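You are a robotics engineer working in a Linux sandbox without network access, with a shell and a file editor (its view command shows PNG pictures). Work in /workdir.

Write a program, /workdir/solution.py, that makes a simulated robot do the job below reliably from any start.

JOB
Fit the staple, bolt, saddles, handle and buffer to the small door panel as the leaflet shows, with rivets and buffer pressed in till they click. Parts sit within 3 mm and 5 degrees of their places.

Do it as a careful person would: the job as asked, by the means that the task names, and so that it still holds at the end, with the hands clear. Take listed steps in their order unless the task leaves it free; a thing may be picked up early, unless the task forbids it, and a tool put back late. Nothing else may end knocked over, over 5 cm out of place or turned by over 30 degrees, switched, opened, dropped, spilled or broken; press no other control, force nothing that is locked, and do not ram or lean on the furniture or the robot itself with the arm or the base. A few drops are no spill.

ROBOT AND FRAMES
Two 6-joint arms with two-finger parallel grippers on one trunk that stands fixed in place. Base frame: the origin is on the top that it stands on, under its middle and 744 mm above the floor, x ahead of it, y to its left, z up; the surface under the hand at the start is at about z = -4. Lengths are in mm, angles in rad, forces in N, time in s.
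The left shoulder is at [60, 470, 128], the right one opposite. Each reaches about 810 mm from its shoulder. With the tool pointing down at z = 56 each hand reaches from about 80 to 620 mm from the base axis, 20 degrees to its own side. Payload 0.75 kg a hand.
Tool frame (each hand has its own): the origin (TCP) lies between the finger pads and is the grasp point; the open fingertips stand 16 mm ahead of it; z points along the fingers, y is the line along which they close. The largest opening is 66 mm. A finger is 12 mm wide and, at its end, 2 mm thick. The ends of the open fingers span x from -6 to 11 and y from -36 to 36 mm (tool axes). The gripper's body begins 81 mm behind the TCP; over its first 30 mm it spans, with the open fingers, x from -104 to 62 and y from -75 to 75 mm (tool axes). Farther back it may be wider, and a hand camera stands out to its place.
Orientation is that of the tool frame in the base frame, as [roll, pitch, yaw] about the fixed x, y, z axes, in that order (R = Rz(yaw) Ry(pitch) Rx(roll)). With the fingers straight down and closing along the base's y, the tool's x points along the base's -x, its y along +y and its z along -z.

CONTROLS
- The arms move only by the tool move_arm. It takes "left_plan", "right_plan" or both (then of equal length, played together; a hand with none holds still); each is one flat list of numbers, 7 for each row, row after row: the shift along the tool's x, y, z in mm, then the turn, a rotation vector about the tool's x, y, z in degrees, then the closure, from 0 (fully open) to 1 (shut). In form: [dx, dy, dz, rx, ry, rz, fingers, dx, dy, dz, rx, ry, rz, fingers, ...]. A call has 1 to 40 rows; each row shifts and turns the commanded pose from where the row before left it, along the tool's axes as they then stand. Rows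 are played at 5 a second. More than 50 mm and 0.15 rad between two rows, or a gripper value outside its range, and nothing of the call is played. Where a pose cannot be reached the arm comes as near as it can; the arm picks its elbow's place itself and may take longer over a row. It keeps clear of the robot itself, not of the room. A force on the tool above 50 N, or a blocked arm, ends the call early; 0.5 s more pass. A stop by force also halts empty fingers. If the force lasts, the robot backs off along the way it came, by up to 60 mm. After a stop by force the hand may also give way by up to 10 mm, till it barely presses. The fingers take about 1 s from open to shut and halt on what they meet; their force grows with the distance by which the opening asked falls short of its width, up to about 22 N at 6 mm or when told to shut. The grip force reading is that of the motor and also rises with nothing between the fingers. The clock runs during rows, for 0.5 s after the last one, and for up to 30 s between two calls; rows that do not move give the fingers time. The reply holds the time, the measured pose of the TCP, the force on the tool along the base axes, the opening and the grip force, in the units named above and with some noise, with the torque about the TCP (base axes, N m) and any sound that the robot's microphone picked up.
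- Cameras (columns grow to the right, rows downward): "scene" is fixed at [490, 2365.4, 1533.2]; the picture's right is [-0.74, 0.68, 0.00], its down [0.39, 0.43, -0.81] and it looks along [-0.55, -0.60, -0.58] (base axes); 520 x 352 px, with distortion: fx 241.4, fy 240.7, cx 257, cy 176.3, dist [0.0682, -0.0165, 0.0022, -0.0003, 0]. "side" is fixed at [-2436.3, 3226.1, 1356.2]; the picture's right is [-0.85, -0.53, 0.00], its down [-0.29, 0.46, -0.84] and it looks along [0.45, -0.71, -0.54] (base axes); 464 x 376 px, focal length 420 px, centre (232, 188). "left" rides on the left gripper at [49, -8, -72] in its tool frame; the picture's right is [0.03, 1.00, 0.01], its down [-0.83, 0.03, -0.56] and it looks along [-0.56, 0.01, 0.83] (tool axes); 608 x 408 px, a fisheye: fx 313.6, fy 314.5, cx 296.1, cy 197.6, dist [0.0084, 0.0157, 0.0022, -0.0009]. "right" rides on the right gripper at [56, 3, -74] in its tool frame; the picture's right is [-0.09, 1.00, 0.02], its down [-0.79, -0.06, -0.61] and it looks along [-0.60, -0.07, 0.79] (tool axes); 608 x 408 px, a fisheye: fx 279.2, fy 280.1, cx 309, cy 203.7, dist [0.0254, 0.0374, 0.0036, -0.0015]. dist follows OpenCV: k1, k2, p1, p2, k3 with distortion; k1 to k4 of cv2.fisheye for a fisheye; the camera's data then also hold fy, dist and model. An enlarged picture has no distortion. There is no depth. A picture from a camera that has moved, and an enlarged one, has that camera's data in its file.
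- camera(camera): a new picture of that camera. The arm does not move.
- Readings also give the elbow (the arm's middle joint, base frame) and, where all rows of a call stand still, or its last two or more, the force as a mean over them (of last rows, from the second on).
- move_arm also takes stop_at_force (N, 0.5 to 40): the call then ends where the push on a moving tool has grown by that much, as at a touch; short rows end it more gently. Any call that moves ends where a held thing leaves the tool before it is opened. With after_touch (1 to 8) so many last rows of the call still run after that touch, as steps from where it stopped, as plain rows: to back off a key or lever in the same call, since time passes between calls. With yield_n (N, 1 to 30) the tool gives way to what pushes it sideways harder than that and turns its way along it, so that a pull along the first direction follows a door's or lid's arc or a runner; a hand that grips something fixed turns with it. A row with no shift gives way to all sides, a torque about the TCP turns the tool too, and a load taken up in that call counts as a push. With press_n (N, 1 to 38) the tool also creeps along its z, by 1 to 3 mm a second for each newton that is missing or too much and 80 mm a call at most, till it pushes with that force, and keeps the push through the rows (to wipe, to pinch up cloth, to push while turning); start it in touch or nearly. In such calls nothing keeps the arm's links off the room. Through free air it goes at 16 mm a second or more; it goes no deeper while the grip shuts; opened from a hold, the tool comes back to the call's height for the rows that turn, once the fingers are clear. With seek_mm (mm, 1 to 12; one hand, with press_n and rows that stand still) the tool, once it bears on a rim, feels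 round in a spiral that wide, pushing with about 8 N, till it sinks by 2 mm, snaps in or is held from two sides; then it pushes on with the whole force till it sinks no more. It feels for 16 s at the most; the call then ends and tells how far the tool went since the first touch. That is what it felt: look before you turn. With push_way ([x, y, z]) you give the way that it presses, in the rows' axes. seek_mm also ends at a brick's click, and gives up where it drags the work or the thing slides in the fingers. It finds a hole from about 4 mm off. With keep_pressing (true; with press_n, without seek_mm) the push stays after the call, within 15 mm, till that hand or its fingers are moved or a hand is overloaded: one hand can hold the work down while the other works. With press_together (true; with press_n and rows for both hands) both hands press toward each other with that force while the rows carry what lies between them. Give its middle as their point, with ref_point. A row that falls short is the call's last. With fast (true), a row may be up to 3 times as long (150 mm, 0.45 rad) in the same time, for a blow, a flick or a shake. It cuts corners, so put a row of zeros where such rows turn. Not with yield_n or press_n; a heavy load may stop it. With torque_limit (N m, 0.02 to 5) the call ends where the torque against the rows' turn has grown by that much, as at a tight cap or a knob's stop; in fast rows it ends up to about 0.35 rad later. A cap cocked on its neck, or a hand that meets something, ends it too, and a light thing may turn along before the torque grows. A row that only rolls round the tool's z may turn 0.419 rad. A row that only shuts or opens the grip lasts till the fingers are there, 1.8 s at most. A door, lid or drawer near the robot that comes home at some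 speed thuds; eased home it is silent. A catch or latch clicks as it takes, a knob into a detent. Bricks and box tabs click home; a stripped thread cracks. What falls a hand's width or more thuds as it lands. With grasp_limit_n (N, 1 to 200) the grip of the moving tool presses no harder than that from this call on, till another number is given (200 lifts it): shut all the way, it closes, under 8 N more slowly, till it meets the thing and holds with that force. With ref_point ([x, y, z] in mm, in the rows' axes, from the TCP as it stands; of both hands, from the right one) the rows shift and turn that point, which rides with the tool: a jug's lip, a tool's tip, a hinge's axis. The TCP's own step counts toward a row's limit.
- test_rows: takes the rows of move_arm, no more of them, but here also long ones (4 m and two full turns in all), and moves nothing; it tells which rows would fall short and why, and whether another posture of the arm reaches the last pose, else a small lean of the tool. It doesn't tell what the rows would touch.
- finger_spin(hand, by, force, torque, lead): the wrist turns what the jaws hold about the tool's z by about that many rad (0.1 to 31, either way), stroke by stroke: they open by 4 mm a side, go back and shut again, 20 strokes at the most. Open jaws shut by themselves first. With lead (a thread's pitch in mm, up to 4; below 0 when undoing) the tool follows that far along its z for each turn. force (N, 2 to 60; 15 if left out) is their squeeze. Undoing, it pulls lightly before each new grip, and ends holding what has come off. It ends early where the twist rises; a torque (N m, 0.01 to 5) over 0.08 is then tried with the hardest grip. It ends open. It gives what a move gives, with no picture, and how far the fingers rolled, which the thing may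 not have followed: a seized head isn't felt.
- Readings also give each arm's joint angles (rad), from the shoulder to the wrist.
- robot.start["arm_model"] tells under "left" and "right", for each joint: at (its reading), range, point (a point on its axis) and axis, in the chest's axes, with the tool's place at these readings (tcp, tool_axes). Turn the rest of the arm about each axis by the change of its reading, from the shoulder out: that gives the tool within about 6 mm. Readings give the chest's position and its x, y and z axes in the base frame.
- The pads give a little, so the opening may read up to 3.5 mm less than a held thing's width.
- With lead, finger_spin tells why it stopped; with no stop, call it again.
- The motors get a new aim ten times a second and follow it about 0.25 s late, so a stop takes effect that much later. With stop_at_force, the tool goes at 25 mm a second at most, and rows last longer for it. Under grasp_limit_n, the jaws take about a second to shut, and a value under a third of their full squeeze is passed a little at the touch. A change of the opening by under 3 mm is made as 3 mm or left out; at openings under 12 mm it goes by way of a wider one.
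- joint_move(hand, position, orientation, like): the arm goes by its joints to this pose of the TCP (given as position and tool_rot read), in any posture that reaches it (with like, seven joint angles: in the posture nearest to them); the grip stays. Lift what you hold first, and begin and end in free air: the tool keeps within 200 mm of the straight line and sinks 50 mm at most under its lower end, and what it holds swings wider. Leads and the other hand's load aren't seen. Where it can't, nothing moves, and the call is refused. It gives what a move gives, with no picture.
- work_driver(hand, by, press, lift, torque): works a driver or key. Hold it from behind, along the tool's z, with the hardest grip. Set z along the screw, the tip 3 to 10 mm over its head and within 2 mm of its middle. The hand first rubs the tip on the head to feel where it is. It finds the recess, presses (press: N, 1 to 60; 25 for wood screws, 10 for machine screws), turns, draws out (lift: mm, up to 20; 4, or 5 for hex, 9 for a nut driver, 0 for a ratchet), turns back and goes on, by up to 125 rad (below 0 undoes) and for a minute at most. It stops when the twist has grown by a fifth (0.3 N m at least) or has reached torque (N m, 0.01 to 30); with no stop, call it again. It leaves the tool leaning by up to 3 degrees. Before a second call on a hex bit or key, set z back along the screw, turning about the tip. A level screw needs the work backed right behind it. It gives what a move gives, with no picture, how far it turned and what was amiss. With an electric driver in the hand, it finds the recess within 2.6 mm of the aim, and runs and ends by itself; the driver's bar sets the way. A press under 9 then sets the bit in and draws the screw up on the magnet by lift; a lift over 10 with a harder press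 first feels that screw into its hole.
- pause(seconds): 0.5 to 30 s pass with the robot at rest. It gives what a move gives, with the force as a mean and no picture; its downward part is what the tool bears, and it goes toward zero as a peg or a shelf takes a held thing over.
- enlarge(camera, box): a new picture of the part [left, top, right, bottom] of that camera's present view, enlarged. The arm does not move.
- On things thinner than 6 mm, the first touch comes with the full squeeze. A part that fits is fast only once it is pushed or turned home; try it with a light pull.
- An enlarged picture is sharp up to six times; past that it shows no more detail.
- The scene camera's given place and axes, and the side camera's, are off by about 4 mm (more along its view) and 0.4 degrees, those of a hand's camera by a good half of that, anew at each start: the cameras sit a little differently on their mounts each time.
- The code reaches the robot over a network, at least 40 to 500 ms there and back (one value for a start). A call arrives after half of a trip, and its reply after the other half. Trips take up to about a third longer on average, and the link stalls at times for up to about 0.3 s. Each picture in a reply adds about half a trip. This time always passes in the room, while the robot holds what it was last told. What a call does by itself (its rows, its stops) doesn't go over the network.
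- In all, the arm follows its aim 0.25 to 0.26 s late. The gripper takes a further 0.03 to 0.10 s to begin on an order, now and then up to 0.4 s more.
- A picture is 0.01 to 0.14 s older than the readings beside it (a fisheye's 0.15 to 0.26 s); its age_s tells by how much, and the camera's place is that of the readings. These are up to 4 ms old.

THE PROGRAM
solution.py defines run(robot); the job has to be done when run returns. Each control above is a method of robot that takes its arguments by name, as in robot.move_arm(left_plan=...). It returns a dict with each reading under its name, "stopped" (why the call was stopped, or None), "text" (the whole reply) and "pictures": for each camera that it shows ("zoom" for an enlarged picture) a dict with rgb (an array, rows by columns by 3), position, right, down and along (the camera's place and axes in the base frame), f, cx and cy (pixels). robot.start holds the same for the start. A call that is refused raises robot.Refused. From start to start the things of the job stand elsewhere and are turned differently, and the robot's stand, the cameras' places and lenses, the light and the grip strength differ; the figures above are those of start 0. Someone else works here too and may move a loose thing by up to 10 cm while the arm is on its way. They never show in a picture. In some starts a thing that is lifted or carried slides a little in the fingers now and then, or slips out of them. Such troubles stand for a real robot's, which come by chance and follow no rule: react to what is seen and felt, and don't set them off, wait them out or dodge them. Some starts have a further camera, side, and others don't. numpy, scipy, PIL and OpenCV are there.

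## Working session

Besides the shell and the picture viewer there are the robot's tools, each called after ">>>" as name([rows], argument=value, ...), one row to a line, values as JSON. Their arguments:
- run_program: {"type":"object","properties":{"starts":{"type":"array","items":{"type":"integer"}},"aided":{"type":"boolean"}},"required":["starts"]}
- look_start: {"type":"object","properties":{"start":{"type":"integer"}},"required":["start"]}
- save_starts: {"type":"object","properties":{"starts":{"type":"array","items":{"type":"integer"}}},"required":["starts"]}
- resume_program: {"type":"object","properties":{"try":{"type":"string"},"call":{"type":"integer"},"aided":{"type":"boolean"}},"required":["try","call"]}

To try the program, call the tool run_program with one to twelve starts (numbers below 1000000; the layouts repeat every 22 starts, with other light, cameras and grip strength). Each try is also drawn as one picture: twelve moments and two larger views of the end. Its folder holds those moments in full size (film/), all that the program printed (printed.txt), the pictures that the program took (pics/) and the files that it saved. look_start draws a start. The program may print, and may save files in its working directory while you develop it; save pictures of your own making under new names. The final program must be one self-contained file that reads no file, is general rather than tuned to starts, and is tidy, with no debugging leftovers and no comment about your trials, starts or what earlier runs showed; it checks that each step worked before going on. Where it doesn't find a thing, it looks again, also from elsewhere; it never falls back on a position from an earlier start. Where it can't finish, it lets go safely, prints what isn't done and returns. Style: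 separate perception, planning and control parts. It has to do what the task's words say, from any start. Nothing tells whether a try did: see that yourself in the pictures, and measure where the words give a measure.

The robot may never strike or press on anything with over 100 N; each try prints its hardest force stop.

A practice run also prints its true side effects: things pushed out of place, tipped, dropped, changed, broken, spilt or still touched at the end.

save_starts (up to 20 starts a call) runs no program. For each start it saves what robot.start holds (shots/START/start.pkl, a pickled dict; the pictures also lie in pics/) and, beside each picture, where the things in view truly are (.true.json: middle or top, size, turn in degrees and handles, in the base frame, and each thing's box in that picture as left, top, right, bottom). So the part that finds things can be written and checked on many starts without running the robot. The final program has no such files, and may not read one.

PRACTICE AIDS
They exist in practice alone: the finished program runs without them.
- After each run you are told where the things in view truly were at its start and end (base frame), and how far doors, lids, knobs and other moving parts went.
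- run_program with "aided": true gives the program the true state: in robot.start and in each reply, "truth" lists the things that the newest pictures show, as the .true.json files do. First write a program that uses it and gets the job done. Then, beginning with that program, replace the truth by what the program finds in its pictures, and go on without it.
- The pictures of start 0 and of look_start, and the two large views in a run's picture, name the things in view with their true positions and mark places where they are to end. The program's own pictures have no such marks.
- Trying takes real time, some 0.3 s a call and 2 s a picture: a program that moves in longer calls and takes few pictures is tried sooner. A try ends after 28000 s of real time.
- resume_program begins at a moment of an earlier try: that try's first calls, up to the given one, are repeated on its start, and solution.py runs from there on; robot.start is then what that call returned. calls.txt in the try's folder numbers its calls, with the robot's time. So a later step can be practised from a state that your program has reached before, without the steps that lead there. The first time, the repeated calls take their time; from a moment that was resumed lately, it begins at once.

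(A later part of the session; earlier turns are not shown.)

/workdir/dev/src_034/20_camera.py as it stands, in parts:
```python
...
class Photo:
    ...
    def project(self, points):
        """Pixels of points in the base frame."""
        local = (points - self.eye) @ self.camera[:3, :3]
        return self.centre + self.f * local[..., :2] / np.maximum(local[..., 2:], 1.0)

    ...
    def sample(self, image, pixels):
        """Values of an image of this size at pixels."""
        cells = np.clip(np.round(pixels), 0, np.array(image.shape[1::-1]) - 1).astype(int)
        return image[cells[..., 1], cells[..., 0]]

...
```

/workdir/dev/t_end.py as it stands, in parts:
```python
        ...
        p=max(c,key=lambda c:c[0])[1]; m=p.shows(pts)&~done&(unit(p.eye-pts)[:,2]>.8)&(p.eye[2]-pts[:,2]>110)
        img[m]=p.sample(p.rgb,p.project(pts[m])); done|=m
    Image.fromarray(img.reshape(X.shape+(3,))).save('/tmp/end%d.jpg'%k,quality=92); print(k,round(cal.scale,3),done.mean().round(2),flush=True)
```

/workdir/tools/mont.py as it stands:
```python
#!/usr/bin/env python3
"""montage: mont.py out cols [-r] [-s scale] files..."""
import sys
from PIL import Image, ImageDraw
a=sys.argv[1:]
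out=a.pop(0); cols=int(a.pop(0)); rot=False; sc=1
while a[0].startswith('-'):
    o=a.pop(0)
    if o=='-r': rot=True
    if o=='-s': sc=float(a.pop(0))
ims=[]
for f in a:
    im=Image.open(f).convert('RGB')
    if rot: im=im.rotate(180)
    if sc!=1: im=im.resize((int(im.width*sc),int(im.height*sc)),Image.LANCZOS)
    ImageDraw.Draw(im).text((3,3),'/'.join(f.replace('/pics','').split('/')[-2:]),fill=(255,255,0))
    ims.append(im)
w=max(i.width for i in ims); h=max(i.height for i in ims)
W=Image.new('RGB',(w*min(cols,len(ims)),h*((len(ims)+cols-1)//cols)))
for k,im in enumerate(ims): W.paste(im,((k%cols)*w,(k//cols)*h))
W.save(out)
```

View /tmp/m34.jpg

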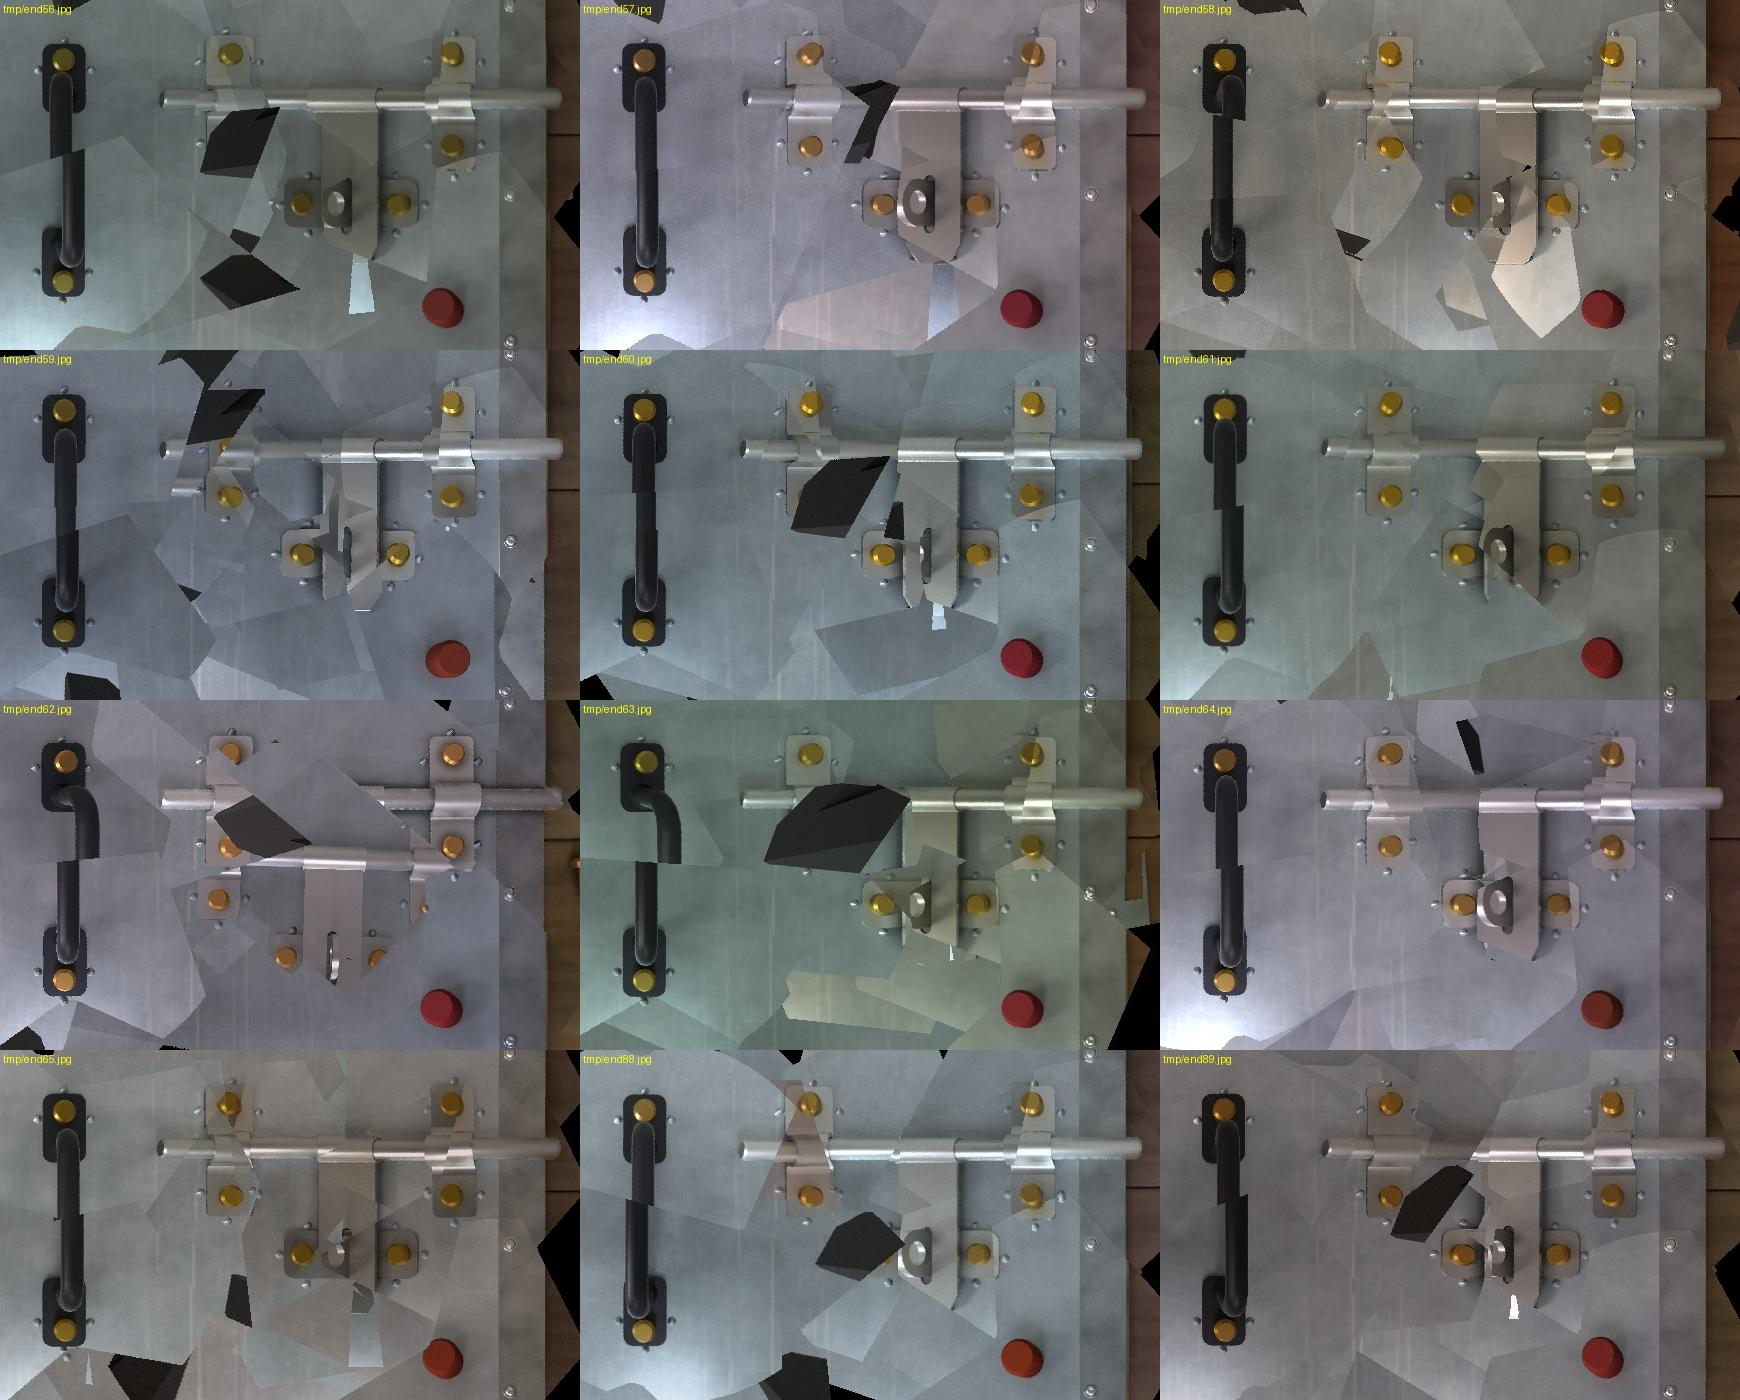

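```bash
cd /workdir && head -c 900 runs/034_start61/calls.txt; echo; for s in 56 57 58 59 60 61 62 63 64 65 88 89; do echo $s $(grep -ciE "snap|click" runs/034_start$s/calls.txt) thud $(grep -ciE "thud" runs/034_start$s/calls.txt); done; ls runs/034_start61/film; cat src/60_control.py
```

```text
1 2.3 s joint_move
2 4.6 s joint_move
3 9.1 s move_arm
4 9.5 s enlarge
5 13.1 s move_arm
6 13.5 s enlarge
7 17.7 s move_arm
8 18.1 s enlarge
9 21.6 s move_arm
10 21.9 s enlarge
11 26.6 s move_arm
12 27.0 s enlarge
13 31.6 s move_arm
14 32.0 s enlarge
15 35.1 s move_arm
16 35.5 s enlarge
17 40.3 s move_arm
18 40.7 s enlarge
19 46.0 s move_arm
20 50.6 s move_arm
21 51.0 s enlarge
22 54.6 s move_arm
23 55.0 s enlarge
24 59.6 s move_arm
25 60.0 s enlarge
26 64.0 s move_arm
27 64.5 s enlarge
28 69.2 s move_arm
29 69.6 s enlarge
30 74.3 s move_arm
31 74.7 s enlarge
32 78.5 s move_arm
33 78.9 s enlarge
34 83.3 s move_arm
35 83.7 s enlarge
36 88.9 s move_arm
37 89.3 s enlarge
38 94.3 s enlarge
39 95.2 s enlarge
40 96.0 s enlarge
41 96.8 s enlarge
42 97.6 s enlarge
43 98.3 s enlarge
44 99.2 s enlarge
45 100.0 s enlarge
46 100.8 s enlarge
47 101.4 s enlarge
48 102.2 s enlarge
49 105.8 s move_arm
5
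56 0 thud 0
57 0 thud 0
58 0 thud 0
59 0 thud 0
60 0 thud 0
61 0 thud 0
62 0 thud 0
63 0 thud 0
64 0 thud 0
65 0 thud 0
88 0 thud 0
89 0 thud 0
00_0s.png
01_60s.png
02_100s.png
03_169s.png
04_279s.png
05_392s.png
06_606s.png
07_791s.png
08_976s.png
09_1203s.png
10_1416s.png
11_1715s.png
# ======================================================================================
# Control
# ======================================================================================

class Arm:
    """Drives one soft arm. Its command leads each joint by the sag and the friction that hold it back."""
    FRICTION = np.array([2.5, 12, 7, 2.7, 4, 4.5]) * 1e-3   # rad
    GIVE = np.array([2, 1.9, 1.7, 9, 6, 9]) * 1e-3          # rad per N m
    SPAN = 66.0

    def __init__(self, robot, side, calibration):
        self.robot, self.side, self.calibration = robot, side, calibration
        self.kinematics = calibration.arms[side]
        self.lens = robot.start["pictures"][side]
        self.lag = np.array([-self.FRICTION, self.FRICTION])
        self.closure, self.clicks = 0.0, 0
        self._note(robot.start)
        self.command, self.command_known = self.kinematics.forward(self.q), False

    def _note(self, reply):
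        """Takes in the readings of a reply."""
        self.reply = reply
        self.q = self.kinematics.inverse(stated_tool(reply, self.side))
        self.width = reply[self.side + "_width"]
        self.force = norm(reply.get(self.side + "_mean force", reply[self.side + "_contact_force"]))
        self.clicks += any(word in str(reply.get("heard")) for word in ("snap", "click"))
        if reply.get('heard') or reply.get('stopped'): say('!!', reply.get('heard'), reply.get('stopped'))  #DEV

    @property
    def tool(self):
        return self.calibration.tool(self.side, self.q)

    @property
    def lead(self):
        """How far the command is ahead of each joint, apart from the sag."""
        return self.kinematics.inverse(self.command) - self._aim(self.q, 0)

    def _aim(self, q, lead):
        """The command, in joint angles, that holds the arm at q with this lead."""
        return q - self.GIVE * self.kinematics.gravity(q) + lead

    def _play(self, aims, step=35.0, rest=1, **options):
        """Takes the command through these joint angles, at so many mm a row."""
        joints = [self.kinematics.inverse(self.command)]
        for aim in aims:
            fine = self.kinematics.forward(np.linspace(joints[-1], aim, 21))
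            moves = 20 * to_twist(invert(fine[:-1]) @ fine[1:])
            count = max(norm(moves[:, :3]).max() / step, norm(moves[:, 3:]).max() / 0.14,
                        abs(aim - joints[-1]).max() / 0.2)
            joints += list(np.linspace(joints[-1], aim, int(count) + 2)[1:])
        rows = []
        for frame in self.kinematics.forward(np.array(joints))[1:]:
            twist = to_twist(invert(self.command) @ frame)
            shift, spin = np.round(twist[:3], 1), np.round(twist[3:] / DEG, 2)
            self.command = self.command @ from_twist(np.append(shift, spin * DEG))
            rows.append([*shift, *spin, self.closure])
        rows += [[0.0] * 6 + [self.closure]] * rest
        for first in range(0, len(rows), 40):
            plan = {self.side + "_plan": np.ravel(rows[first:first + 40]).tolist()}
            self._note(self.robot.move_arm(**plan, **options))
            if self.reply["stopped"] or "out of reach" in self.reply["text"]:
                self.command = self.kinematics.forward(self._aim(self.q, 0))
                raise Setback(f"the {self.side} arm {self.reply['stopped'] or 'fell short'}")

    def reset(self, q):
        """Goes to a posture in free air from any posture, which also renews the command."""
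        command = self.kinematics.forward(self._aim(q, 0))
        self._note(self.robot.joint_move(
            hand=self.side, position=command[:3, 3].tolist(), like=np.insert(q, 2, 0).tolist(),
            orientation=Rotation.from_matrix(command[:3, :3]).as_euler("xyz").tolist()))
        self.command, self.command_known = command, True

    def follow(self, path, step=35.0, rest=2, free=True):
        """Goes through joint waypoints. In free air it learns how far each joint lags."""
        lead, aims, last, moved = self.lead, [], self.q, np.zeros(6)
        for q in path:
            moved = np.where(abs(q - last) > 3e-4, np.sign(q - last), moved)
            last = np.where(abs(q - last) > 3e-4, q, last)
            lead = np.where(moved, self.lag[(moved > 0).astype(int), range(6)], lead)
            aims.append(self._aim(q, lead))
        self._play(aims, step, rest)
        if free:
            surprise = np.clip(self.lead - lead, -0.012, 0.012)
            self.lag[(moved > 0).astype(int), range(6)] += 0.35 * surprise * abs(moved)

    def glide(self, tool, step=6.0, rest=2, free=True):
        """Goes straight to a tool pose, at so many mm a row."""
        here = self.tool
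        twist = to_twist(invert(here) @ tool)
        shares = np.linspace(0, 1, int(norm(twist[:3]) / step) + 2)[1:]
        path = self.calibration.joints(self.side, np.array([here @ from_twist(share * twist) for share in shares]))
        if abs(np.diff(np.vstack([self.q, path]), axis=0)).max() > 1 or self.kinematics.slack(path[-1]) < -0.07:
            raise Setback(f"the {self.side} arm is at the end of its reach")
        self.follow(path, rest=rest, free=free)

    def settle(self, tool, point=FINGERTIP, tolerance=0.6):
        """Goes to a tool pose and corrects till a point on the tool is in place, above all sideways."""
        for _ in range(8):
            miss = (apply(self.tool, point) - apply(tool, point)) * [1, 1, 0.3]
            if norm(miss) < tolerance and norm(to_twist(invert(tool) @ self.tool)[3:]) < 0.012:
                break
            self.glide(tool)
        say('   settle', _, apply(self.tool, point) - apply(tool, point))  #DEV

    def press(self, tool):
        """Pushes straight down with the fingertips at a pose, ever harder till it clicks, and eases off."""
        q, clicks = self.calibration.joints(self.side, tool), self.clicks
        torque = -self.kinematics.jacobian(q, apply(tool, FINGERTIP))[2] / 1000
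        lead = np.clip(torque / 0.03, -1, 1) * self.FRICTION
        self.glide(tool, 2.0, free=False)
        for push in range(5, 100, 5):
            strayed = apply(self.tool, FINGERTIP) - apply(tool, FINGERTIP)
            if self.clicks > clicks or self.force > 43 or norm(strayed[:2]) > 4.5 or strayed[2] < -4:
                break
            self._play([self._aim(q, lead + push * self.GIVE * torque)], 2.0, rest=3)
        say(' press', push - 5, round(self.force, 1), strayed, self.clicks - clicks)  #DEV
        self._play([self._aim(q, 0)], 8.0, rest=0)

    def ease(self, force):
        """Takes the command back toward where the arm is, till it pushes no harder than this."""
        for _ in range(3):
            if self.force > force:
                self._play([self._aim(self.q, 0.5 * self.lead)], rest=2)

    def rise(self, height):
        """Lifts the hand straight up or, at the end of its reach, by the shoulder alone."""
        tool = shifted(self.tool, height * UP)
        q = self.calibration.joints(self.side, tool)
        if self.kinematics.slack(q) > -0.07 and abs(q - self.q).max() < 1:
            self.glide(tool, 8.0, rest=0, free=False)
        else:
            self.follow([self.q - [0, height / 500, 0, 0, 0, 0]], 8.0, rest=0, free=False)

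    def spread(self, width):
        """Sets the opening of the fingers; at 0 they grip with their full force."""
        self.closure = float(np.clip(round(1 - width / self.SPAN, 3), 0, 1))
        self._play([], rest=2)

    def photo(self, target=None, radius=1000.0):
        """An enlarged picture of a ball round a point, or the widest one of what lies ahead."""
        camera = self.tool @ self.calibration.mount(self.side)
        x, y, z = apply(invert(camera), apply(self.tool, [-45, 0, 230]) if target is None else target)
        lens, off = self.lens, np.arctan2(np.hypot(x, y), z)
        bent = off * (1 + sum(k * off ** (2 * n + 2) for n, k in enumerate(lens["dist"])))
        centre = np.array([lens["cx"], lens["cy"]]) + lens["f"] * bent * unit([x, y])
        size = np.array(lens["rgb"].shape[1::-1])
        half = np.clip(lens["f"] * np.arctan(radius / norm([x, y, z])), 40, 165)
        centre = np.clip(centre, half, size - half)
        box = [int(edge) for edge in (*(centre - half), *(centre + half))]
        picture = self.robot.enlarge(camera=self.side, box=box)["pictures"]["zoom"]
        self.q = self.kinematics.inverse(stated_camera(picture) @ invert(self.calibration.mounts[self.side]))
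        return Photo(picture, self.side, self.q, self.width, self.calibration)
```

View /workdir/runs/034_start61/film.png

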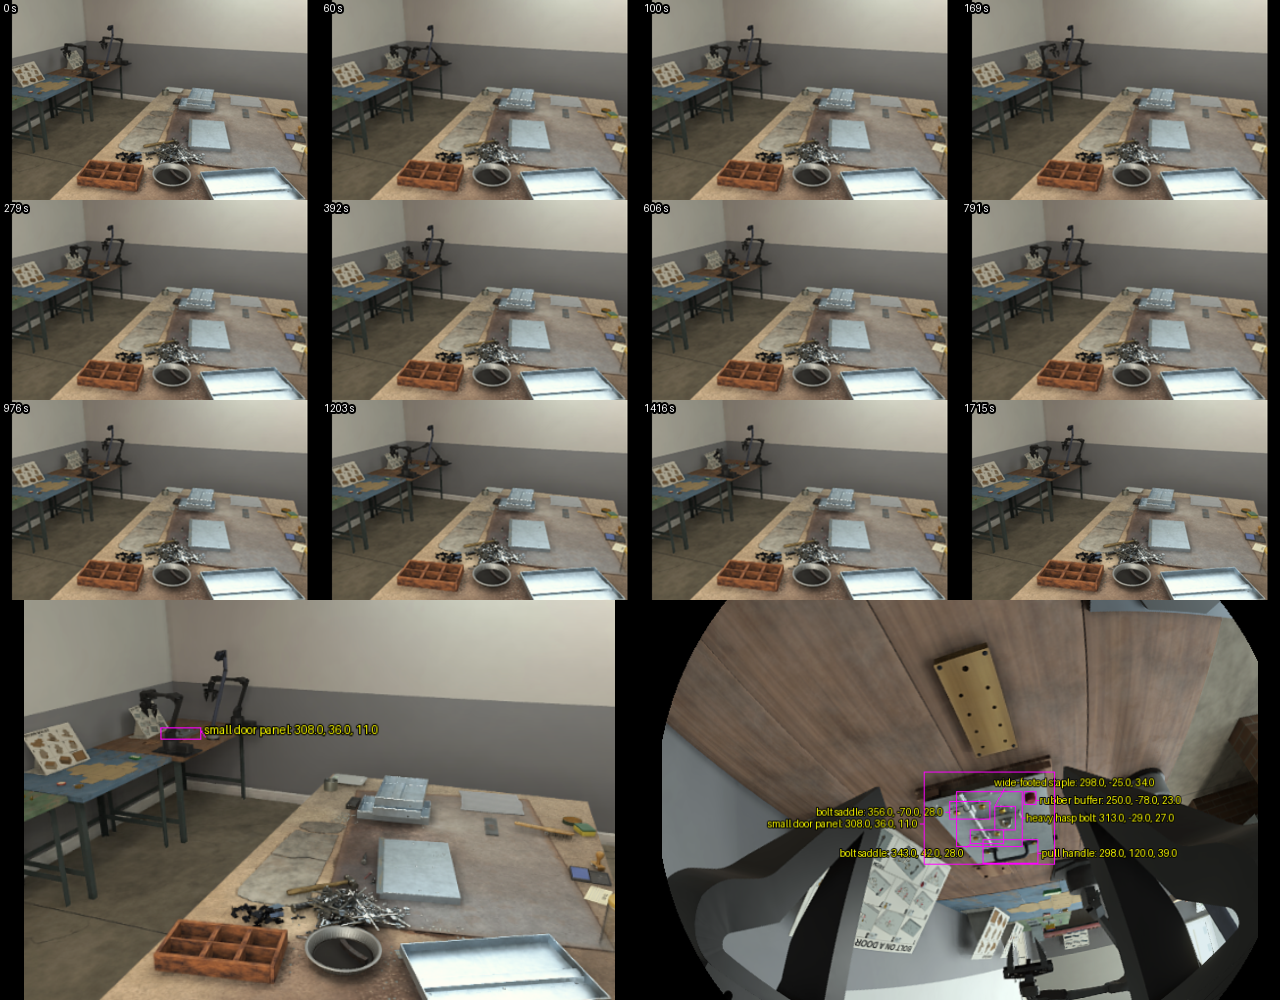

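```bash
cd /workdir && python3 - <<'E'
s=open('dev/t_end.py').read()
s=s.replace("        img[m]=p.sample(p.rgb,p.project(pts[m])); done|=m\n",
"""        new=np.full((len(pts),3),255,np.uint8); new[m]=p.sample(p.rgb,p.project(pts[m]))
        dark=ndimage.binary_dilation(ndimage.binary_opening((new.max(1)<48).reshape(X.shape)&(X>-55),iterations=3),iterations=8)
        m&=~dark.ravel(); img[m]=new[m]; done|=m
""")
open('dev/t_end.py','w').write(s)
E
export OMP_NUM_THREADS=1; (timeout 560 python3 dev/t_end.py 34 56 59 60 > /tmp/e1.txt 2>&1 &  timeout 560 python3 dev/t_end.py 34 63 88 > /tmp/e2.txt 2>&1; wait); cat /tmp/e1.txt /tmp/e2.txt; python3 tools/mont.py /tmp/m34b.jpg 3 /tmp/end{56,59,60,63,88}.jpg; grep -vE "s (move_arm|enlarge)$" runs/034_start61/calls.txt
```

```text
56 0.976 1.0
59 1.043 1.0
60 0.981 0.98
63 1.029 0.98
88 0.958 1.0
1 2.3 s joint_move
2 4.6 s joint_move
177 423.9 s joint_move
182 441.7 s joint_move
278 647.8 s joint_move
280 655.1 s joint_move
339 769.0 s joint_move
341 774.7 s joint_move
578 1279.7 s joint_move
583 1290.7 s joint_move
586 1295.3 s joint_move
591 1315.6 s joint_move
657 1467.2 s joint_move
```

View /tmp/m34b.jpg

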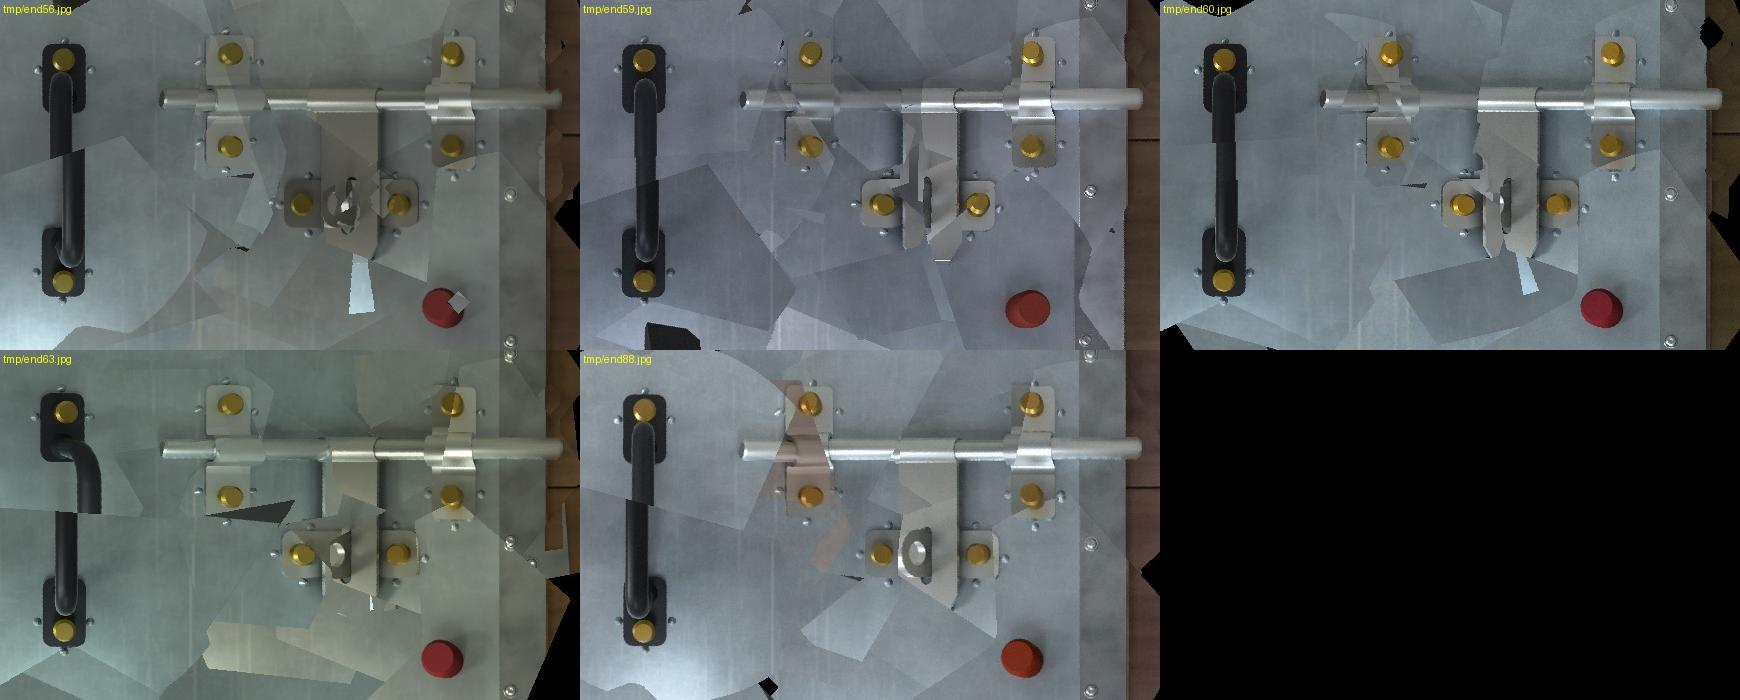

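```bash
cd /workdir && sed -n '572,600p;648,664p' runs/034_start61/calls.txt | tr '\n' ';'; echo; ls runs/034_start61/pics | grep json | sed -n '1,6p'; ls runs/034_start61/pics | grep -c json; cat src/50_planning.py
```

```text
572 1268.5 s move_arm;573 1270.2 s move_arm;574 1272.8 s move_arm;575 1274.5 s move_arm;576 1276.6 s move_arm;577 1278.0 s move_arm;578 1279.7 s joint_move;579 1282.7 s move_arm;580 1283.1 s enlarge;581 1285.2 s enlarge;582 1289.3 s move_arm;583 1290.7 s joint_move;584 1292.7 s move_arm;585 1293.1 s enlarge;586 1295.3 s joint_move;587 1298.7 s move_arm;588 1299.1 s enlarge;589 1300.8 s enlarge;590 1310.9 s move_arm;591 1315.6 s joint_move;592 1321.4 s move_arm;593 1321.8 s enlarge;594 1324.1 s move_arm;595 1325.8 s move_arm;596 1328.2 s move_arm;597 1329.8 s move_arm;598 1332.0 s move_arm;599 1341.0 s move_arm;600 1341.4 s enlarge;648 1443.5 s move_arm;649 1445.0 s move_arm;650 1448.1 s move_arm;651 1448.6 s enlarge;652 1449.3 s enlarge;653 1457.3 s move_arm;654 1457.7 s enlarge;655 1458.3 s enlarge;656 1466.1 s move_arm;657 1467.2 s joint_move;658 1473.8 s move_arm;659 1474.2 s enlarge;660 1476.6 s move_arm;661 1478.3 s move_arm;662 1480.8 s move_arm;663 1482.3 s move_arm;664 1484.4 s move_arm;
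000_left.json
000_right.json
000_scene.json
000_side.json
005_zoom.json
007_zoom.json
213
# ======================================================================================
# Planning
# ======================================================================================

HOVER = 40.0    # height from which the hand looks before it goes down
STROKE = 22.0   # how far a part is raked


@dataclass
class Move:
    """One carry of a part: to its seat, or to a spot from which it can be gripped anew."""
    part: Sighting
    side: str
    grip: Grip
    target: np.ndarray
    final: bool
    cost: float
    leeway: float = 0.0


def other(side):
    return SIDES[1 - SIDES.index(side)]


def distance_to_link(points, first, last):
    """Distances of rows of points from the line between two joints."""
    link, points = (last - first)[..., None, :], points - first[..., None, :]
    share = np.clip((points * link).sum(-1) / (link * link).sum(-1), 0, 1)
    return norm(points - share[..., None] * link)


class Planner:
    """Chooses grips, viewpoints and paths. Without a bench it only knows to stay high."""

    def __init__(self, calibration, bench=None, without=None):
        self.calibration, self.bench = calibration, bench
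        self.relief = bench.relief(without) if bench else Relief(
            40, [block((x, 850), (-700, 700), 1.4 * (x - 380)) for x in range(400, 700, 10)])

    def parked(self, side):
        """The posture in which an arm is out of the way and its camera watches the panel."""
        sign = self.calibration.arms[side].sign
        return self.calibration.arms[side].inverse(pose(turn(2, sign * np.pi / 2) @ turn(1, np.pi - 0.4),
                                                        [300, -sign * 390, 230]))

    def trunk_gap(self, side, q):
        """How far hand and forearm keep from where the robot would halt them: at the arm's foot and at the mast."""
        arm = self.calibration.arms[side]
        elbow, wrist, _, tool = arm.frames(q)
        hull = np.vstack([HAND[::2], finger_points(23, 23)[::3]])
        girth = np.select([hull[:, 2] > -60, (abs(hull[:, 0]) < 21) & (hull[:, 2] > -99)], [9, 4], -3)
        points, forearm = apply(tool, hull), np.linspace(wrist, elbow, 12, axis=-2)
        beyond = np.stack([norm((points - arm.shoulder)[..., :2]) - 88, points[..., 2] - 67], -1)
        gaps = [norm(np.maximum(beyond, 0)) - 25, norm(points - arm.shoulder) - 73,
                distance_to_link(points, 0 * UP, 66 * UP) - 37, distance_to_link(points, *MAST) - 18]
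        return np.minimum((np.min(gaps, 0) - girth).min(-1), distance_to_link(forearm, *MAST).min(-1) - 66)

    def body_gaps(self, side, q, load=None):
        """How far the hand's body and the arm stay above things, and how far from walls and the robot."""
        arm = self.calibration.arms[side]
        elbow, wrist, _, tool = arm.frames(q + self.calibration.offsets(side, q))
        points = apply(self.calibration.tool(side, q), HAND)
        forearm = np.linspace(wrist, elbow, 11, axis=1)[:, :8] - 65 * UP
        above = self.relief.clearance(np.concatenate([points, forearm], 1), 10)
        outer = HAND[norm(HAND[:, :2]) > 55][::2]
        outer = apply(tool, outer if load is None else np.vstack([outer, load]))
        gaps = [distance_to_link(outer, elbow, wrist) - 36, distance_to_link(outer, arm.shoulder, elbow) - 50,
                distance_to_link(outer, *MAST) - 15, 290 - arm.sign * outer[..., 1]]
        if self.bench:
            corner = arm.shoulder + 300 * (turn(2, arm.sign * q[:, :1]) @ turn(1, q[:, 1:2]))[..., 2]
            gaps += [self.bench.wall_gap(points), self.bench.wall_gap(corner) - 25]
        return above, np.minimum(np.hstack(gaps).min(1), self.trunk_gap(side, q))

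    def costs(self, side, tools, fingers, leeway=0.0):
        """How awkward tool poses are, when they are approached from above; infinite if impossible."""
        arm = self.calibration.arms[side]
        q, over = self.calibration.joints(side, np.array([tools, shifted(tools, HOVER * UP)]))
        slack = np.minimum(arm.slack(q), arm.slack(over))
        costs = np.full(len(tools), np.inf)
        able = np.nonzero((slack > 0.02 - leeway / 40) & (abs(q - over).max(1) < 0.6) & (tools[:, 2, 2] < -0.4))[0]
        if len(able):
            above, beside = self.body_gaps(side, q[able])
            trunk = self.trunk_gap(side, over[able])
            beside = np.minimum(beside, trunk)
            tips = apply(tools[able], fingers)
            clear = (above > 5 - 2 * leeway) & (beside > -2 * leeway) & (self.relief.clearance(tips, 1) > -1.2 - leeway)
            watcher = self.calibration.tool(other(side), self.parked(other(side))) @ self.calibration.mount(other(side))
            screens = angle_between(tools[able, :3, 2], tips[:, 0] - watcher[:3, 3]) < 45 * DEG
            costs[able] = np.where(clear, 0, np.inf) + (
                sum(1.5 * (self.relief.clearance(tips, margin) < -1.2) for margin in (2, 4))
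                + 3 * np.exp(-abs(above) / 12) + np.exp(-abs(beside) / 10) + 7 * np.exp(-np.maximum(trunk, 0) / 12)
                + 2 * np.exp(-slack[able] / 0.15) + 3 * (1 + tools[able, 2, 2])
                + 4 * (screens & self.bench.on_panel(tips[:, 0])))
        return costs

    def hold_costs(self, kind, holds, frames, leeway=0.0):
        """Cost of holding a part in each pose (rows) with each pair of hand and grip (columns)."""
        strain = {}
        for side, arm in self.calibration.arms.items():
            beyond = norm((frames[:, :3, 3] - arm.shoulder)[:, :2]) - kind.reach
            strain[side] = np.exp(np.minimum(beyond / 18, 4))
        return np.transpose([grip.cost / 2 + strain[side] + self.costs(side, frames @ grip.tool, grip.fingers, leeway)
                             for side, grip in holds])

    def stopovers(self, kind, attitude, count):
        """Poses in which a part could be set down free on the table."""
        x, y, yaw = grid(np.arange(100, 541, 20), np.arange(-460, 461, 20), np.arange(0, 360, 15) * DEG)
        spots = np.column_stack([x, y, np.full(len(x), self.bench.level)])
        order = np.random.default_rng(0).permutation(len(x))[:15 * count]
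        frames = kind.resting(turn(2, yaw[order]) @ attitude, spots[order])
        points = np.concatenate([apply(frames, kind.probes), spots[order, None] + lathe((12, 0), (26, 0))], 1)
        free = self.relief.height(points, 10).max(1) < self.bench.level + 1
        free &= abs(points[:, :, None, :2] - self.bench.shoulders[:, :2]).max(-1).min((1, 2)) > FOOT + 28
        return frames[free & (points[..., 0].min(1) > 20)][:count]

    def takings(self, part, failed, leeway):
        """All pairs of hand and grip, and the cost of taking a part with each. Failed ones count against their like."""
        kind = part.kind
        holds = list(itertools.product(SIDES, kind.grips))
        grudge = [sum(2.5 * grip.likeness(tried) for hand, tried in failed if hand == side and tried in kind.grips)
                  for side, grip in holds]
        return holds, self.hold_costs(kind, holds, part.pose[None], leeway)[0] + grudge

    def clearing(self, part, failed, leeway):
        """The cheapest carry that takes a part from where it is and lays it on the table."""
        holds, taking = self.takings(part, failed, leeway)
        moves = [self.laying(part, *holds[k], invert(holds[k][1].tool), taking[k] + 30)
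                 for k in np.argsort(taking)[:8] if np.isfinite(taking[k])]
        return min(moves, key=lambda move: move.cost, default=Move(part, *holds[0], part.pose, False, np.inf))

    def next_move(self, part, seat, failed, detour, leeway):
        """The first carry of the cheapest way to a seat, straight or by a detour."""
        kind = part.kind
        holds, taking = self.takings(part, failed, leeway)
        keep = [k for k, (_, grip) in enumerate(holds) if grip.seats or k in np.argsort(taking)[:8]]
        holds, taking = [holds[k] for k in keep], taking[keep]
        targets = shifted(self.bench.seat_pose(seat), kind.proud * UP) @ kind.symmetries
        leaving = np.where([grip.seats for _, grip in holds], self.hold_costs(kind, holds, targets, leeway), np.inf)
        detour = detour and np.isfinite(taking.min() + leaving.min())
        if detour:
            stops = self.stopovers(kind, kind.lying, 400)
            holding, onward = self.hold_costs(kind, holds, stops), leaving
            for _ in range(3):
                onward = np.vstack([leaving, holding + 4 + (holding + onward.min(0)).min(1, keepdims=True)])
            targets, leaving = np.vstack([targets, stops]), onward
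        total = taking + leaving
        target, hold = np.unravel_index(total.argmin(), total.shape)
        if detour and not np.isfinite(total.min()):
            return self.clearing(part, failed, leeway)
        return Move(part, *holds[hold], targets[target], target < kind.turns, total.min(), leeway)

    def laying(self, part, side, grip, held, cost=0.0):
        """A carry that lets a part go, as it sits in the hand, as nearly on its usual face as can be."""
        kind, pointing = part.kind, held[2, :3]
        flat = min(kind.lying @ kind.symmetries[:, :3, :3], key=lambda attitude: attitude[2] @ pointing)
        best = Move(part, side, grip, part.pose, False, np.inf)
        for tilt in np.linspace(0, swing(flat @ pointing, -UP), 12):
            stops = self.stopovers(kind, Rotation.from_rotvec(tilt).as_matrix() @ flat, 150)
            sunk = self.bench.level - apply(stops @ invert(held), grip.fingers)[..., 2].min(initial=self.bench.level)
            stops = shifted(stops, sunk * UP)
            costs = (self.costs(side, stops @ invert(held), grip.fingers) + cost + 30 * norm(tilt) + sunk
                     + norm(stops[:, :3, 3] - part.middle) / 100)
            if costs.min(initial=np.inf) < best.cost:
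                best = Move(part, side, grip, stops[costs.argmin()], False, costs.min())
        return best

    def raking(self, part):
        """The hand, the tool pose and the stroke with which shut fingertips drag a part out of a corner."""
        points = apply(part.pose, part.kind.points)
        top = points[points[:, 2] > points[:, 2].max() - 1].mean(0)
        heading, tilt, flip, lean = DEG * np.array(grid(np.arange(0, 360, 15), (0, 20), (0, 180), (-20, 0, 20)))
        ways = turn(2, heading)[..., 1]
        rotations = turn(2, heading) @ turn(0, -tilt) @ turn(2, flip) @ turn(1, np.pi - lean)
        tools = pose(rotations, top - 2 * ways - UP - rotations @ FINGERTIP)
        trail = points[::3] + ways[:, None, None] * [[[5]], [[12]], [[20]]]
        crowding = sum((self.relief.height(trail, margin) > part.middle[2]).mean((1, 2)) for margin in (1, 4, 10))
        costs = np.array([sum(self.costs(side, shifted(tools, way * ways), finger_points(0, 1), 1.0)
                              for way in (0, STROKE)) for side in SIDES])
        costs += 60 * crowding + 2 * abs(lean) - 2 * ways @ unit(self.bench.panel[:3, 3] - top)
        if not np.isfinite(costs.min()):
            raise Setback(f"the {part.kind.name} is out of reach")
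        side, best = np.unravel_index(costs.argmin(), costs.shape)
        return SIDES[side], tools[best], STROKE * ways[best]

    def pressing(self, point, busy):
        """The hand and the tool pose that put the shut fingertips, or their lower corner, on a point."""
        yaw, lean = grid(np.arange(0, 360, 15) * DEG, np.array([0, -10, 10]) * DEG)
        rotations = turn(2, yaw) @ turn(1, np.pi - lean)
        tools = pose(rotations, point - rotations @ FINGERTIP - 4 * np.sign(lean)[:, None] * rotations[..., 0])
        costs = np.array([self.costs(side, tools, finger_points(0, 4)) + (side != busy) + 2 * abs(lean)
                          + abs(self.calibration.joints(side, tools)[:, 5]) / 10 for side in SIDES])
        if not np.isfinite(costs.min()):
            raise Setback("there is no room to press")
        side, best = np.unravel_index(costs.argmin(), costs.shape)
        return SIDES[side], tools[best]

    def viewpoints(self, side, targets, distance, yaw, pitch, roll=0.0):
        """Joint angles that aim the camera at targets, and which of them are free."""
        rotation = turn(2, yaw) @ turn(1, np.pi - pitch) @ turn(0, roll)
        sight = self.calibration.mount(side)[:3, 3] + distance * turn(1, -0.3)[:, 2]
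        tools = pose(rotation, targets - rotation @ sight)
        q = self.calibration.joints(side, tools)
        above, beside = self.body_gaps(side, q)
        above = np.minimum(above, self.relief.clearance(apply(tools, finger_points(0, 66)[::5]), 10))
        return q, (self.calibration.arms[side].slack(q) > 0.05) & (above > 35) & (beside > 10)

    def viewpoint(self, side, target, distance, *wanted):
        """The free view of a target that is nearest to a wanted yaw, pitch and roll (degrees), if any."""
        angles = grid(np.arange(-180, 180, 15), np.arange(-30, 61, 10), np.arange(-30, 31, 15))
        q, free = self.viewpoints(side, target, distance, *(DEG * angle for angle in angles))
        off = abs((np.transpose(angles) - wanted + 180) % 360 - 180) @ [0.4, 1, 1]
        return q[free][off[free].argmin()] if free.any() else None

    def two_views(self, target, distance):
        """A hand and two of its postures that show a target from above and from some 30 degrees aside."""
        angles = grid(np.arange(-180, 180, 20) * DEG, np.arange(-45, 46, 15) * DEG, np.arange(-30, 31, 15) * DEG)
        choices = []
        for side in SIDES:
            q, free = self.viewpoints(side, target, distance, *angles)
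            eyes = apply(self.calibration.tool(side, q), self.calibration.mount(side)[:3, 3])
            q, rays = q[free], eyes[free] - target
            hidden = self.relief.hides(target + ring(8, 2)[::3], eyes[free, None]).mean(1)
            costs = (4 * angle_between(rays, UP)[:, None] + 6 * abs(angle_between(rays[:, None], rays) - 32 * DEG)
                     + 0.5 * abs(q[:, None] - q).sum(2) + 2 * hidden + 2 * hidden[:, None] + 0.3 * abs(q[:, 3]))
            if len(q) > 1:
                choices.append((costs.min(), side, q[list(np.unravel_index(costs.argmin(), costs.shape))]))
        return min(choices, key=lambda choice: choice[0], default=(0, None, []))[1:]

    def route(self, side, start, goal, width, load=None):
        """Joint waypoints to a goal, as low as is safe for the hand and the points of its load."""
        arm, chance = self.calibration.arms[side], np.random.default_rng(0)
        carried = finger_points(width, width)[::2]
        carried = carried if load is None else np.vstack([carried, load])

        def raised(q, height):
            lifted = arm.inverse(shifted(arm.forward(q), height * UP))
            return np.append(np.clip(lifted, arm.low, arm.high)[:3], q[3:])

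        def detour():
            aside = chance.normal([0, -0.4, 0, 0, 0, 0], [0.5, 0.3, 0.3, 0.4, 0.3, 0.2])
            vias = np.clip(start + np.sort(chance.random((2, 6)), 0) * (goal - start) + aside, arm.low, arm.high)
            return [raised(start, chance.uniform(15, 70)), *vias, raised(goal, chance.uniform(15, 70)), goal]

        def margin(path):
            q = np.vstack([np.linspace(a, b, int(abs(a - b).max() / 0.03) + 2) for a, b in zip([start] + path, path)])
            above, beside = self.body_gaps(side, q, load)
            above = np.minimum(above, self.relief.clearance(apply(self.calibration.tool(side, q), carried), 10))
            steps = np.arange(len(q))
            needed = np.minimum(np.minimum(above[0] + steps, above[-1] + steps[::-1]) - 4, 20)
            return min((above - needed).min(), beside.min() - min(beside[0], beside[-1], 16) + 4)

        paths = [[goal]] + [[raised(start, height), raised(goal, height), goal] for height in (30, 70, 130)]
        paths += sorted((detour() for _ in range(250)), key=lambda path: norm(np.diff(path, axis=0)).sum())
        margins = []
        for path in paths:
            margins.append(margin(path))
            if margins[-1] >= 0:
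                break
        if max(margins) < -14:
            raise Setback("no clear path was found")
        return paths[np.argmax(margins)]


class Lookout:
    """Chooses overviews so that the places that matter most, and were seen least, come into view."""

    def __init__(self, planner):
        self.planner, bench = planner, planner.bench
        cells = block(np.arange(-50, 631, 20), np.arange(-560, 561, 20), bench.level)
        cells[:, 2] = planner.relief.height(cells, 1)
        self.cells = cells[(cells[:, 2] < bench.level + 40) & (bench.wall_gap(cells) > 0)] + 2 * UP
        self.interest = np.exp(-(norm((self.cells[:, :2] - [290, -40]) / [290, 520])) ** 4)
        x, y, yaw, pitch = grid(np.arange(60, 541, 96), np.arange(-450, 451, 100), np.arange(0, 360, 45), (-12, 12))
        targets = np.column_stack([x, y, np.full(len(x), bench.level)])
        self.views, sights = [], []
        for side in SIDES:
            sample = next(photo for photo in bench.overviews if photo.side == side)
            q, free = planner.viewpoints(side, targets, 320, yaw * DEG, pitch * DEG)
            self.views += [(side, joints) for joints in q[free]]
            sights += [self.sight(sample, tool) for tool in planner.calibration.tool(side, q[free])]
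        self.sights = np.array(sights)

    def sight(self, photo, tool):
        """How well (0 to 1) such a photo would show each cell, if taken from this tool pose."""
        eye = apply(tool @ invert(photo.tool), photo.eye)
        shown = photo.shows(apply(photo.tool @ invert(tool), self.cells + ring(14)[::8, None])).all(0)
        steep = np.clip(4 * unit(eye - self.cells)[:, 2] - 2.4, 0, 1) * (norm(eye - self.cells) < 480)
        return steep * (shown & ~self.planner.relief.hides(self.cells, eye))

    def note(self, photo):
        """Makes the cells that a photo has shown matter less."""
        self.interest *= 1 - 0.9 * self.sight(photo, photo.tool)

    def attend(self, point, radius, weight):
        """Makes the cells round a point matter as much as so many unseen ones."""
        bell = np.exp(-(norm(self.cells[:, :2] - point[:2]) / radius) ** 2)
        self.interest += weight * bell / max(bell.sum(), 1.0)

    def next_view(self, side, q):
        """The hand and the posture that show most for the way from where the busy arm is."""
        effort = [abs(joints - q).max() if hand == side else 8 for hand, joints in self.views]
        best = np.argmax(self.sights @ self.interest / np.add(effort, 8))
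        self.sights[best] = 0
        return self.views[best]
```

```bash
cd /workdir && cat > solution.py <<'E'
def run(robot):
    print(robot.start["text"][:1500])
E
```

```text
(no output)
```

>>> resume_program(try="034_start61", call=590)

```text
start 61: the program ran to its end; ended at 1311 s after 0 calls; force stops 0; side effects: none; picture: runs/036_start61/film.png
truly, at the start (base frame, mm): wide-footed staple middle [484.0, -317.0, 4.0], turned -3.0 degrees; heavy hasp bolt middle [342.0, 320.0, -1.0], turned 100.0 degrees; bolt saddle middle [463.0, 42.0, -2.0], turned 65.0 degrees; bolt saddle middle [434.0, -215.0, -2.0], turned 87.0 degrees; pull handle middle [112.0, 329.0, 9.0], turned 102.0 degrees; brass rivet middle [433.0, -357.0, -5.0], turned -161.0 degrees; brass rivet middle [104.0, -172.0, -5.0], turned 25.0 degrees; brass rivet middle [393.0, -171.0, -5.0], turned -88.0 degrees; brass rivet middle [173.0, -273.0, -5.0], turned 141.0 degrees; brass rivet middle [134.0, -22.0, -5.0], turned 151.0 degrees; brass rivet middle [176.0, -328.0, -5.0], turned 5.0 degrees; brass rivet middle [429.0, -163.0, -5.0], turned -94.0 degrees; rubber buffer middle [399.0, -264.0, 0.0], turned 131.0 degrees
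truly, at the end (base frame, mm): wide-footed staple middle [298.0, -25.0, 34.0], turned -83.0 degrees; heavy hasp bolt middle [313.0, -29.0, 27.0], turned -84.0 degrees; bolt saddle middle [356.0, -70.0, 28.0], turned 97.0 degrees; bolt saddle middle [343.0, 42.0, 28.0], turned 96.0 degrees; pull handle middle [55.0, 335.0, 9.0], turned 98.0 degrees; brass rivet middle [393.0, -171.0, -5.0], turned -88.0 degrees; brass rivet middle [320.0, 39.0, 17.0], turned 170.0 degrees; rubber buffer middle [399.0, -264.0, 0.0], turned 131.0 degrees; small door panel middle [308.0, 36.0, 11.0], turned -83.0 degrees
t: 1310.9
left_position: [86.2, 329.6, 78.2]
left_tool_rot: [2.941, -0.565, 3.025]
left_contact_force: [1.0, -0.2, 0.7]
left_ft_torque: [0.07, 0.0, -0.03]
left_width: 25.5
left_grasp_force: 0.1
left_joint angles: [0.991, -0.202, 0.0, 2.461, 0.283, 1.424, 0.696]
left_elbow: [59.0, 471.8, 434.0]
left hand out of reach, approached as far as the arm can: row 25 (row 25: the arm would meet the robot's body; short by 9.0 mm and 0.14 rad)
right_position: [300.4, -389.7, 232.8]
right_tool_rot: [-3.131, 0.402, -1.567]
right_contact_force: [-1.0, 0.1, -0.3]
right_ft_torque: [0.0, -0.03, -0.03]
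right_width: 66.1
right_grasp_force: 0.1
right_joint angles: [0.01, -0.398, 0.0, 2.004, 0.401, 1.525, -1.58]
right_elbow: [-1.0, -471.2, 427.9]
left joints allow a turn about the tool's z of: [3.665, -2.269]
chest position: [0.1, -0.0, 128.0]
chest axes: [[1.0, 0.0, 0.0], [0.0, 1.0, 0.0], [0.0, 0.0, 1.0]]
```

```bash
cd /workdir && cp dev/solution_034.py solution.py && wc -l solution.py
```

```text
2259 solution.py
```

```bash
cd /workdir && cmp solution.py runs/034_start61/solution.py && echo same
```

```text
same
```

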